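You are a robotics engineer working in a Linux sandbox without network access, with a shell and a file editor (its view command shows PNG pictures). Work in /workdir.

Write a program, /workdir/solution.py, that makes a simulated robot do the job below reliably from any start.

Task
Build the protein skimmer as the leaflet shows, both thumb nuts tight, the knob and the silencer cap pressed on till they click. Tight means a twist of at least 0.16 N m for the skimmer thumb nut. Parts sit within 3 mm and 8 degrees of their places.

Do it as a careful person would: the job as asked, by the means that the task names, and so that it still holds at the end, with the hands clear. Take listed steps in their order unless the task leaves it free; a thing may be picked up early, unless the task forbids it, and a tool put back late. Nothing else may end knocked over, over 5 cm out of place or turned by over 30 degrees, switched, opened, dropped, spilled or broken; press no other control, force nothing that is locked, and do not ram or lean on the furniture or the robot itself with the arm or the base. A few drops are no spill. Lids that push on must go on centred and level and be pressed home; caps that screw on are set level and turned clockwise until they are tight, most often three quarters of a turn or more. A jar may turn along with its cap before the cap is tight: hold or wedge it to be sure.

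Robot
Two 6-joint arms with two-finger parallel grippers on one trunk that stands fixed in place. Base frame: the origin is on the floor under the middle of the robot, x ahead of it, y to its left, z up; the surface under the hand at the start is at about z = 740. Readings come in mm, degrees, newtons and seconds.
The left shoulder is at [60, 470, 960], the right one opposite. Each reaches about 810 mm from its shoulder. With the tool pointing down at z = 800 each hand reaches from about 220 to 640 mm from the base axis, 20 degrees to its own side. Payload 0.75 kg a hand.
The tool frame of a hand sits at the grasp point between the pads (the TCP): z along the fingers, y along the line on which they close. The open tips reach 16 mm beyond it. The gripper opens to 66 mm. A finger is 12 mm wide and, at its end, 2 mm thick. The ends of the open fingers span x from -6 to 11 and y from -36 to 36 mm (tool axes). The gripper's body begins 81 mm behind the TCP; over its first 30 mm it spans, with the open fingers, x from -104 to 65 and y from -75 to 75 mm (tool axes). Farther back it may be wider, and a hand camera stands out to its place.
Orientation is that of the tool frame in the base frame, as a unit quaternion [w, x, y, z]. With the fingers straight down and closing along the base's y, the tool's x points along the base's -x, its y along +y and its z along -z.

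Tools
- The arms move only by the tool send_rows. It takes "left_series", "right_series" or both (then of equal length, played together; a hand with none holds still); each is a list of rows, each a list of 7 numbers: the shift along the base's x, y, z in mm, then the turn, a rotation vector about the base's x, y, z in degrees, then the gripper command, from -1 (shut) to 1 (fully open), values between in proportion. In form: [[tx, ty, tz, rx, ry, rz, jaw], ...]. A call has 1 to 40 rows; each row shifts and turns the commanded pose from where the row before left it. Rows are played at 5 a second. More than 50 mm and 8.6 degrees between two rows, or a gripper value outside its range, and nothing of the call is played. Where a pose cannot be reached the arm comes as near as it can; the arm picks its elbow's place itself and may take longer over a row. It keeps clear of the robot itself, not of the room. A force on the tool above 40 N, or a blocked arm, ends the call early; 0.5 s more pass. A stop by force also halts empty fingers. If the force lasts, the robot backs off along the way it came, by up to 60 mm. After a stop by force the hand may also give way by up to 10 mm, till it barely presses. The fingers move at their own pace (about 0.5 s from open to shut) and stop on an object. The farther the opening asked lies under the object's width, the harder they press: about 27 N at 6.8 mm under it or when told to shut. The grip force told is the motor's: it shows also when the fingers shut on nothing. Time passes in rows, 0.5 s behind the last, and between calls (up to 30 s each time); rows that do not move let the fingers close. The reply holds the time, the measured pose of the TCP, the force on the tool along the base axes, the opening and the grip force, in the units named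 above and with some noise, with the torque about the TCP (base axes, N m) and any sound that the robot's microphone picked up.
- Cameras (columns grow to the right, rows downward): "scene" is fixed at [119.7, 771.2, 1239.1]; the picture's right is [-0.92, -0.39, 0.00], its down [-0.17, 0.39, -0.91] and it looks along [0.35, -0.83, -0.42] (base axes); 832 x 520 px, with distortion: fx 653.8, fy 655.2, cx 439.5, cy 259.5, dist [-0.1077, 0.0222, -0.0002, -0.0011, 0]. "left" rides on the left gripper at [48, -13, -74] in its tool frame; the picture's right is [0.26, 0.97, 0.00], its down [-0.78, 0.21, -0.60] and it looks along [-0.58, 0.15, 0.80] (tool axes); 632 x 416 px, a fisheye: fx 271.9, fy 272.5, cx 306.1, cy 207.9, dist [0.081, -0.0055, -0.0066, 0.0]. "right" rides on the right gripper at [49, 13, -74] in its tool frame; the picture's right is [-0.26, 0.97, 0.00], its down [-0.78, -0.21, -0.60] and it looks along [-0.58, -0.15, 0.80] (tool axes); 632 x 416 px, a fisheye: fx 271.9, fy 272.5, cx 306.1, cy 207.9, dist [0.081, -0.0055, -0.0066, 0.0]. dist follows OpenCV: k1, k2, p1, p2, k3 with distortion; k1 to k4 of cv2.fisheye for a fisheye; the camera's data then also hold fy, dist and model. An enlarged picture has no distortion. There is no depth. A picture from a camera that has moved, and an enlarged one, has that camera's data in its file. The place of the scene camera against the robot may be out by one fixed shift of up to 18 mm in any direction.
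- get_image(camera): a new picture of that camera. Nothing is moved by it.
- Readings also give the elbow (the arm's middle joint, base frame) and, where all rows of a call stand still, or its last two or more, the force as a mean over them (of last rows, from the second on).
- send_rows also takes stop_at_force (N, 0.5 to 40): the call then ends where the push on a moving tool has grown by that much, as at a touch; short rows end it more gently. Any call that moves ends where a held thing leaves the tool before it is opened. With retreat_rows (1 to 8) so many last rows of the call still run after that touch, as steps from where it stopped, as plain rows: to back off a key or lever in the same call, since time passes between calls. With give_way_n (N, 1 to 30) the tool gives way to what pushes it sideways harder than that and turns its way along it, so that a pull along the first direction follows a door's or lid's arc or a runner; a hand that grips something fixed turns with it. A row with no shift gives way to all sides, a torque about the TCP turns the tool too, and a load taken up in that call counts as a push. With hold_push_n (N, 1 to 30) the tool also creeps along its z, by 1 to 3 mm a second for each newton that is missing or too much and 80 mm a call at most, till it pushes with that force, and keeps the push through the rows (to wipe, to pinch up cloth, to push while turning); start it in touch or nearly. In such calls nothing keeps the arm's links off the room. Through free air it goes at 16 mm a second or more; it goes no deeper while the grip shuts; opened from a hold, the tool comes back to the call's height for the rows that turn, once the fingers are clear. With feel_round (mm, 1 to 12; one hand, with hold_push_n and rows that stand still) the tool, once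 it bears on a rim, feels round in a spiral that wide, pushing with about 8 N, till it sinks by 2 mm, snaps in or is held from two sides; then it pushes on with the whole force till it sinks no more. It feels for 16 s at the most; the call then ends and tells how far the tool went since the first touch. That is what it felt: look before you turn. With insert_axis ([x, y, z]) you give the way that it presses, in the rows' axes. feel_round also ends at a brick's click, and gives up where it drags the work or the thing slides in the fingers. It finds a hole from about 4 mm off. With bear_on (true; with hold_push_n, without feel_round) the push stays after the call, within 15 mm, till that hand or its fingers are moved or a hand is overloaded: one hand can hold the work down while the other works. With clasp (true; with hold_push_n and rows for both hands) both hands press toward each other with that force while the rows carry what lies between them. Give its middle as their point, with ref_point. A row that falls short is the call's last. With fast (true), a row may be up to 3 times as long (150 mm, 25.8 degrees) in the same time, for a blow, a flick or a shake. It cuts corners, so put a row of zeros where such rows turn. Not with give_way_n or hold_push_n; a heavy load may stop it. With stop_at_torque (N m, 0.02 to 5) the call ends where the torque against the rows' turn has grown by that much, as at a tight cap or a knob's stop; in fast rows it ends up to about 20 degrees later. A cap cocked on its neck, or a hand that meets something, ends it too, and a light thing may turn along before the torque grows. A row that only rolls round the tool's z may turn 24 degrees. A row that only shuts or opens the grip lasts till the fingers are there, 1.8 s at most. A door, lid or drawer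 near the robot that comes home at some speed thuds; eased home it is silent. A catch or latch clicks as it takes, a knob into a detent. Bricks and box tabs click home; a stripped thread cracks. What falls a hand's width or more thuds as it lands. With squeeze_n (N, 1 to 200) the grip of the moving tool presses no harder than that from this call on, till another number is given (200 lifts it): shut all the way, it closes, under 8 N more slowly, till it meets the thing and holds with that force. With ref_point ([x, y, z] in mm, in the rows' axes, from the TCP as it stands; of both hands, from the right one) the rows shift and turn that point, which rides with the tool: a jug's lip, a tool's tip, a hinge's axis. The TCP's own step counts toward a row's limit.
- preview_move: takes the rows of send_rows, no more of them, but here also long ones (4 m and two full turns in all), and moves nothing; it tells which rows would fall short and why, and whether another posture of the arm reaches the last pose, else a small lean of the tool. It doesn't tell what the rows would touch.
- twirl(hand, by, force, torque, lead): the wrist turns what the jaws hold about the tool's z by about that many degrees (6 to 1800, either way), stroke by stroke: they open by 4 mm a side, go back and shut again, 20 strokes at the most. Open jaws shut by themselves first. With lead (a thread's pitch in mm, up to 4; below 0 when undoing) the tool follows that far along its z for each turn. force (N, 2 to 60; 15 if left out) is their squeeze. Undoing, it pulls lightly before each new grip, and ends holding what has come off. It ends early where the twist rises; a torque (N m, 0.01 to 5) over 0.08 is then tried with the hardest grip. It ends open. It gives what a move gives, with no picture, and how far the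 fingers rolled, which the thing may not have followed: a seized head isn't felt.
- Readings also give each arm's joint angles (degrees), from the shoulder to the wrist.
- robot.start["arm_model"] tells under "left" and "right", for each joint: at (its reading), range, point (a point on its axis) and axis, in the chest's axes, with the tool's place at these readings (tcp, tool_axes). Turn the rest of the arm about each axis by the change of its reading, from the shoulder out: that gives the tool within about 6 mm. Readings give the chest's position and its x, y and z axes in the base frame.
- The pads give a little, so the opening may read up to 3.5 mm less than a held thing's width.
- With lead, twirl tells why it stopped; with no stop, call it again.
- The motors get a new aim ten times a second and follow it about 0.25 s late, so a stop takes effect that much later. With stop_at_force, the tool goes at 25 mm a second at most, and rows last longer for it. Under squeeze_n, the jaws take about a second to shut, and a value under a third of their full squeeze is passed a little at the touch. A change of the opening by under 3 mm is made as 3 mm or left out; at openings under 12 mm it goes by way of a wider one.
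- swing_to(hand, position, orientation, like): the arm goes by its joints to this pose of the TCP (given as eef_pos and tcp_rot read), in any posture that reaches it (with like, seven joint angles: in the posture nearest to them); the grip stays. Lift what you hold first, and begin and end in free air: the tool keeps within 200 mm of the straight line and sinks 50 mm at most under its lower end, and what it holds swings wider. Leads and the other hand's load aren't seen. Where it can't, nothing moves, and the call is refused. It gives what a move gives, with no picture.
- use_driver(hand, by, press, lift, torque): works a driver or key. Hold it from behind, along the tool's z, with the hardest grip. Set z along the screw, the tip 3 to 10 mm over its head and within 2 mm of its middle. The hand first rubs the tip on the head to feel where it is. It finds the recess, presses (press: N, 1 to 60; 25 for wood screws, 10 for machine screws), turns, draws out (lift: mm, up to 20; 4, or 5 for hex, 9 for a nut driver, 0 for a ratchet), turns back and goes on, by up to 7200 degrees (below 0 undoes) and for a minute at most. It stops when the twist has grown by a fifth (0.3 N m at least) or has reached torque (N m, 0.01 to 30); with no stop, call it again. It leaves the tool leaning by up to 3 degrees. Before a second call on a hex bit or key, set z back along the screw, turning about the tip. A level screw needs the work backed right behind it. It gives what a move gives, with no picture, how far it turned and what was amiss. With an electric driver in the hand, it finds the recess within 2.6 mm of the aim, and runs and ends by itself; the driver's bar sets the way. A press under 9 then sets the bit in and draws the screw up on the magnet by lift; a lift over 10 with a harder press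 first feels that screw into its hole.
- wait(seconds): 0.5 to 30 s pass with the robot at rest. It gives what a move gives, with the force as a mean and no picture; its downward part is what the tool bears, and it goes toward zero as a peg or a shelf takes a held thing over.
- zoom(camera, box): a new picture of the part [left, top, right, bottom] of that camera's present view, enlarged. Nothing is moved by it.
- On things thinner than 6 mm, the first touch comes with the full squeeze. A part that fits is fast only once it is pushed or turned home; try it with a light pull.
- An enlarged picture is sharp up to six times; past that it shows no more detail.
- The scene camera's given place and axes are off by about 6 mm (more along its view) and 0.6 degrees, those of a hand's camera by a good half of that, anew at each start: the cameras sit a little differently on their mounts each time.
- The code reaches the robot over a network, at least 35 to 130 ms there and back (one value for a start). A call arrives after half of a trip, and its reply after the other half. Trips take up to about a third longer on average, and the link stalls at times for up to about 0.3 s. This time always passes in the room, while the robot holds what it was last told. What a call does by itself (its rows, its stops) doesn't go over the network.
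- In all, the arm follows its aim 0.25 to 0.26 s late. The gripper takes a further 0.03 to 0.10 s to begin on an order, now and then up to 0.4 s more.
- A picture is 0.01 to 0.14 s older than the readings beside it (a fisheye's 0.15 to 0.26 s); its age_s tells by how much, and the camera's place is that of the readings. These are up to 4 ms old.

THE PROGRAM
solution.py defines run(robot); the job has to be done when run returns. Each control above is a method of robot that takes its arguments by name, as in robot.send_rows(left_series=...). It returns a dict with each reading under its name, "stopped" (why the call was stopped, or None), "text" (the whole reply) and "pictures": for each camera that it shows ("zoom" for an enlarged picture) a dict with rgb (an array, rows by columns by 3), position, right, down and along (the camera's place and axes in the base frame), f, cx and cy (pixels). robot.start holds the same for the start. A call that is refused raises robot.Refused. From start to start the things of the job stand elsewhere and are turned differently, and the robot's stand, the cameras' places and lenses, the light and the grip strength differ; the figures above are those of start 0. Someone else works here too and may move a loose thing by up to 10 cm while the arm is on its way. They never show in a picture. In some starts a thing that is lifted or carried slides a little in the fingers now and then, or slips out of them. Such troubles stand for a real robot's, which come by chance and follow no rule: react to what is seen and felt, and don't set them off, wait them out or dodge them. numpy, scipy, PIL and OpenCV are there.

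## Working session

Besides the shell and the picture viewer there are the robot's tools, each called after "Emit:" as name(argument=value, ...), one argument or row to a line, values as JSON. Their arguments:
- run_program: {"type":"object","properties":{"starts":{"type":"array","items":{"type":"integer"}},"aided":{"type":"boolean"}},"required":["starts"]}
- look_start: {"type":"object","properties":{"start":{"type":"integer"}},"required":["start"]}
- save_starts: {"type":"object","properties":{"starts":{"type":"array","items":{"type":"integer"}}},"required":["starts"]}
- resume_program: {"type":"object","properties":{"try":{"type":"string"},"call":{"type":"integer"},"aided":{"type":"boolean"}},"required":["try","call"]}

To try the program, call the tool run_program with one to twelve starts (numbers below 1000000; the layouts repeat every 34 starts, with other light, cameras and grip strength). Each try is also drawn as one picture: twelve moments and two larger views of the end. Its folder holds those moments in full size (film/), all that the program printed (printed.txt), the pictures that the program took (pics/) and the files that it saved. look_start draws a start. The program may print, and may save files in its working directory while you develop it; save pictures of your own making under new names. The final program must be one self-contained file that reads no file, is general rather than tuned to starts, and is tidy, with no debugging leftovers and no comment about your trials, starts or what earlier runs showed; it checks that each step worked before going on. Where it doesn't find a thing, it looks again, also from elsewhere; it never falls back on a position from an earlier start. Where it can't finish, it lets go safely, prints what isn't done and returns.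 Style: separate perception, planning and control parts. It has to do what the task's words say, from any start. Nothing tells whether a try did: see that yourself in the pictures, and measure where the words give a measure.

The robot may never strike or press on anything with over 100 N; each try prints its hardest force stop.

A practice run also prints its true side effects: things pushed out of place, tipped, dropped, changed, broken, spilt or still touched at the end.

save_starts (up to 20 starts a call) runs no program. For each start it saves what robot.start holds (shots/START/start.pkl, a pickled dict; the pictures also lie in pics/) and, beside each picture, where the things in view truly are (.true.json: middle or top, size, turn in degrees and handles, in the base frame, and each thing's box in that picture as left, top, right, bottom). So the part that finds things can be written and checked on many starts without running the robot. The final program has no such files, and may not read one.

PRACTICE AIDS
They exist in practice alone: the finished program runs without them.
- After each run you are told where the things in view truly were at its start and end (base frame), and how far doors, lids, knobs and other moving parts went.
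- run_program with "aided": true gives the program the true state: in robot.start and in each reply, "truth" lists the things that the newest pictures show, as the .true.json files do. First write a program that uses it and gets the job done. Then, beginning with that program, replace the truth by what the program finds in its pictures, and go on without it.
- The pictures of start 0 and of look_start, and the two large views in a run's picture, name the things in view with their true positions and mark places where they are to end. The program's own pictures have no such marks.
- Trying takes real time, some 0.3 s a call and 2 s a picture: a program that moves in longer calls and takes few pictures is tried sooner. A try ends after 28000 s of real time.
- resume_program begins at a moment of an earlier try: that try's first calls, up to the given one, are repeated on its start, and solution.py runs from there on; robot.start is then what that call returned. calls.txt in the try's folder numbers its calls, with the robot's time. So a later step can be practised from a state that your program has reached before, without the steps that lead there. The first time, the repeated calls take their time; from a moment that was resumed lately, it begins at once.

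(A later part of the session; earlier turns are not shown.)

```bash
cd /workdir && ls runs/049_*/ | head -30; for d in runs/048_* runs/049_*; do echo "== $d $(TZ=UTC stat -c '%y' $d/printed.txt | cut -c1-19) $(md5sum $d/solution.py | cut -c1-8)"; grep -c Traceback $d/printed.txt; tail -n 4 $d/printed.txt | cut -c1-260; done; echo; f=$(ls -d runs/049_* | head -1)/solution.py; wc -l $f; grep -nE "^import|^from|open\(|pickle|truth|imwrite|np\.load|np\.save|DEBUG" $f | head -30; echo; for d in runs/050_*; do echo "$d $(TZ=UTC stat -c '%y' $d/printed.txt | cut -c1-19)"; done; ls *.md *.txt 2>/dev/null
```

```text
runs/049_start34/:
calls.txt
ck_105.pkl
ck_151.pkl
ck_198.pkl
ck_236.pkl
ck_268.pkl
ck_85.pkl
dbg.txt
film
film.png
fits
fits.pkl
log.pkl
pics
printed.txt
solution.py

runs/049_start35/:
calls.txt
ck_149.pkl
ck_200.pkl
ck_245.pkl
ck_374.pkl
ck_85.pkl
ck_96.pkl
dbg.txt
film
film.png
fits
== runs/048_start119 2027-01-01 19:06:21 a41a6a78
0
no hand could get at the pump; looking again
no hand could get at the pump; looking again
Giving up: the pump could not be put in its place
Not done: pump, bubble plate, body tube, cone plate, first nut, second nut, air pipe, outlet pipe, silencer, knob, foam, silencer cap, neck tube, small seal, collection cup, cup lid
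== runs/048_start120 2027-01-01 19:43:20 a41a6a78
0
stopped in row 6 (right hand): the held thing left the tool; the commanded pose is now the measured one; looking again
stopped in row 4 (right hand): the held thing left the tool; the commanded pose is now the measured one; looking again
The skimmer is built.
== runs/048_start126 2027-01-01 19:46:09 a41a6a78
0
the first nut is not where it was; looking again
The skimmer is built.
== runs/048_start127 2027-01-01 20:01:18 a41a6a78
0
not found: collection cup; looking again
not found: collection cup; looking again
Giving up: the collection cup could not be put in its place
Not done: collection cup, cup lid
== runs/048_start128 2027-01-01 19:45:48 a41a6a78
0
the first nut is not where it was; looking again
The skimmer is built.
== runs/048_start129 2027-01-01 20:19:27 a41a6a78
0
not found: small seal; looking again
not found: small seal; looking again
Giving up: the small seal could not be put in its place
Not done: small seal, collection cup, cup lid
== runs/048_start130 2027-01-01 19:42:41 a41a6a78
0
The skimmer is built.
== runs/048_start131 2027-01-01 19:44:18 a41a6a78
0
The skimmer is built.
== runs/049_start34 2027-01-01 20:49:16 0d2d33dd
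0
test; looking again
test; looking again
test; looking again
test; looking again
== runs/049_start35 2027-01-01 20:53:06 0d2d33dd
0
no hand could get at the neck tube; looking again
no hand could get at the neck tube; looking again
no hand could get at the neck tube; looking again
test; looking again
== runs/049_start36 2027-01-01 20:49:15 0d2d33dd
0
test; looking again
test; looking again
test; looking again
test; looking again
== runs/049_start37 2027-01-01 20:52:15 0d2d33dd
0
test; looking again
the silencer does not stand where it was set down; looking again
the silencer does not stand where it was set down; looking again
test; looking again
== runs/049_start38 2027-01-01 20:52:43 0d2d33dd
0
test; looking again
test; looking again
the foam is not where it was; looking again
test; looking again
== runs/049_start39 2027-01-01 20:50:05 0d2d33dd
0
still toppled; looking again
test; looking again
test; looking again
test; looking again
== runs/049_start40 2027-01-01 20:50:59 0d2d33dd
0
test; looking again
test; looking again
still toppled; looking again
the silencer cap is not seen in the fingers; looking again
== runs/049_start41 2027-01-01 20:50:49 0d2d33dd
0
the collection cup is not seen in the fingers; looking again
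test; looking again
test; looking again
test; looking again

2879 runs/049_start34/solution.py
1:import contextlib
2:import functools
3:import itertools
4:import math
5:from typing import NamedTuple
7:import cv2
8:import numpy as np
9:from scipy.spatial import ConvexHull, cKDTree
2755:from types import SimpleNamespace
2756:import pickle, time, os, traceback
2761:    if DBG['f'] is None: DBG['f']=open('dbg.txt','w')
2774:            odd=[l for l in r['text'].split('\n') if not l.startswith(('time','left_','right_','chest','truth','Picture','picture','stops so far')) and 'joints allow' not in l]
2778:    def save(s): pickle.dump(s.log,open('log.pkl','wb')); pickle.dump(FITS,open('fits.pkl','wb'))
2797:        cv2.imwrite('fits/%04d.jpg'%DBG['n'],picture.im); return f
2809:def truth(r):
2811:    for t in r['truth']:
2817:    tr={NAMES.get(n,n):t for n,t in truth(start).items()}; T={}
2826:    pickle.dump(dict(start=r.start,P=w.estimate.P,frames=[(None if f.parent is None else F.index(f.parent),f.local) for f in F],table=w.table[0].corners[::2,:2],loc={n:(t.located,t.secured,F.index(t.frame)) for n,t in w.things.items()},
2827:      arms=[(a.joints.read,a.joints.offsets,a.opening,a.extra_sag,a.last_aim,a.command) for a in w.arms],tables=[c.table for c in w.eyes.values()],n=r.n),open('ck_%d.pkl'%r.n,'wb')); log('CHECKPOINT',name)
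2829:    d=pickle.load(open(f'/workdir/runs/{run}/ck_{n}.pkl','rb')); old(d); now=r.start; r.start=d['start']; w=World(r); F=w.estimate.frames; w.estimate.P=d['P']; w.table=table_top(d['table']) if 'table' in d else table_top(lattice((d['edge'],760),(-680,680))); r.n=DBG['n']=d['n']

runs/050_start148 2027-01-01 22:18:32
runs/050_start149 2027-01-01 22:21:56
runs/050_start150 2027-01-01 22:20:13
runs/050_start151 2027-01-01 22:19:55
runs/050_start152 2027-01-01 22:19:21
runs/050_start153 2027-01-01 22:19:24
runs/050_start154 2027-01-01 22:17:57
runs/050_start155 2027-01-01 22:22:53
```

```bash
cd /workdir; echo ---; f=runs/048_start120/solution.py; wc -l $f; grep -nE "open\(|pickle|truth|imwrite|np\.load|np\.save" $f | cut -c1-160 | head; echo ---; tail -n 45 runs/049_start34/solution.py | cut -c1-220
```

```text
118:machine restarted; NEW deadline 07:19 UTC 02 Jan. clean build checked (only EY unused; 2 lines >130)
---
2744 runs/048_start120/solution.py
2653:import pickle, time, os, traceback
2658:    if DBG['f'] is None: DBG['f']=open('dbg.txt','w')
2671:            odd=[l for l in r['text'].split('\n') if not l.startswith(('time','left_','right_','chest','truth','Picture','picture','stops so far')) and 'jo
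2675:    def save(s): pickle.dump(s.log,open('log.pkl','wb')); pickle.dump(FITS,open('fits.pkl','wb'))
2694:        cv2.imwrite('fits/%04d.jpg'%DBG['n'],picture.im); return f
2706:def truth(r):
2708:    for t in r['truth']:
2714:    tr={NAMES.get(n,n):t for n,t in truth(start).items()}; T={}
2723:    pickle.dump(dict(start=r.start,P=w.estimate.P,frames=[(None if f.parent is None else F.index(f.parent),f.local) for f in F],table=w.table[0].corners[::
2724:      arms=[(a.joints.read,a.joints.offsets,a.opening,a.extra_sag,a.last_aim,a.command) for a in w.arms],tables=[c.table for c in w.eyes.values()],n=r.n),o
---
    for c,t in zip(w.eyes.values(),d['tables']): c.table=t
    return w
def old(d):
    if 'edge' in d:
        del d['frames'][6]; d['frames']=[(p if p is None or p<6 else p-1,l) for p,l in d['frames']]; k=np.r_[0:36,42:len(d['P'])]; d['P']=d['P'][np.ix_(k,k)]; del d['tables'][0]
        d['loc']={n:(v,False,8+i) for i,(n,v) in enumerate(d['loc'].items())}
def lay(J,t,tilt,rng):
    P=J.planner; best=Carry()
    for place in itertools.islice(P.free_places(t,tilt),0,40,4):
        yaw=rng.uniform(0,6.28); goal=resting(t.kind,tilt,place[:2,3],yaw)
        c=P.carry(t,t.T,goal,leans=np.outer((tilt_of(t.T)+tilt_of(goal))/2+TURNING_LEANS,(1,-1)).ravel())
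        if c.arm: best=c; break
    if best.arm is None: log('CANNOT LAY',t.name,tilt); return
    J.hands.pick(t,best); J.hands.set_down(t); log('LAID',t.name,t.T[:3,3],'tilt %.0f to %.0f'%(tilt_of(t.T)/DEG,math.atan2(t.T[1,2],t.T[0,2])/DEG))
def drop(J,t,rng):
    c=J.planner.aside(t); J.hands.pick(t,c); a=c.arm
    v=rng.normal(size=2); G=nudged(raised(c.goal,70),np.array([0,0,0,*unit(v)*35*DEG,0]))
    J.hands.travel(a,tool_for(t,G)); a.grip(66); log('DROPPED',t.name,t.T[:3,3]); a.robot.wait(seconds=2)
def main(r):
    k=int(os.getcwd().split('start')[-1]); rng=np.random.default_rng(k)
    w=World(r); J=Job(w)
    J.scout.calibrate(); J.scout.survey(); checkpoint(w,'surveyed')
    jobs=[('collection cup',90),('pump',90),('first nut',180),('body tube',90),('knob',180),('neck tube',90),('silencer',90),('collection cup',180),('foam',90),('silencer cap',90),('second nut',90),('silencer',180),('sil
          ('collection cup',0),('pump',0),('body tube',0),('neck tube',0),('first nut',0),('silencer',0),('foam',0)]
    for i in range(5):
        name,tilt=jobs[(k+i*8)%len(jobs)]; t=w.things[name]; log('JOB',name,tilt)
        try:
            if tilt==0: drop(J,t,rng)
            else:
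                lay(J,t,90,rng)
                if tilt==180 and toppled(t.T): lay(J,t,180,rng)
        except Trouble as e: log('LAY TROUBLE',e)
        if not w.holder(t) or tilt==0: w.lose(t)
        checkpoint(w,'lost '+name); first=[1]
        def adv():
            if first: first.pop(); raise Trouble('test')
            if w.holder(t): J.hands.set_down(t)
            if toppled(t.T): raise Trouble('still toppled')
            return True
        J.ATTEMPTS=6
        try: J.insist(t,adv); log('UP',name,t.T[:3,3],'tilt %.0f'%(tilt_of(t.T)/DEG))
        except Trouble as e:
            log('GAVE UP',e); J.park(); t.located=True
            if w.holder(t) is None and not toppled(t.T): w.estimate.put(t.frame,None,pose([900,0,0]),spreads())
    J.park()
```

```bash
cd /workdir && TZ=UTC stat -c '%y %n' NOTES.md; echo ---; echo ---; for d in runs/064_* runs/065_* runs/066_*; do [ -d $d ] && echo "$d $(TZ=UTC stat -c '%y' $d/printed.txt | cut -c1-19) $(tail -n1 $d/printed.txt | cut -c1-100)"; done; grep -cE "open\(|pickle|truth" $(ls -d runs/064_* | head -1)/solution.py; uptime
```

```text
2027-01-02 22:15:19.860347301 +0000 NOTES.md
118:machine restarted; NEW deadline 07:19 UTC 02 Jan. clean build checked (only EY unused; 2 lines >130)
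---
---
runs/064_start190 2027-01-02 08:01:46 The skimmer is built.
runs/064_start191 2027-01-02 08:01:16 The skimmer is built.
runs/064_start192 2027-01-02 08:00:01 The skimmer is built.
runs/064_start193 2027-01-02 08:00:19 The skimmer is built.
runs/064_start194 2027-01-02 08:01:16 The skimmer is built.
runs/064_start195 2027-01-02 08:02:03 The skimmer is built.
runs/064_start196 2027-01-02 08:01:13 The skimmer is built.
runs/064_start198 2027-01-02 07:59:43 The skimmer is built.
runs/064_start199 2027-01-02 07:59:56 The skimmer is built.
runs/064_start200 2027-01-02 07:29:50 Not done: large seal, pump, bubble plate, body tube, cone plate, first nut, second nut, air pipe, ou
runs/066_start200 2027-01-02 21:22:32 
0
 22:16:37 up 1 day,  7:47,  0 users,  load average: 0.04, 0.09, 0.45
```

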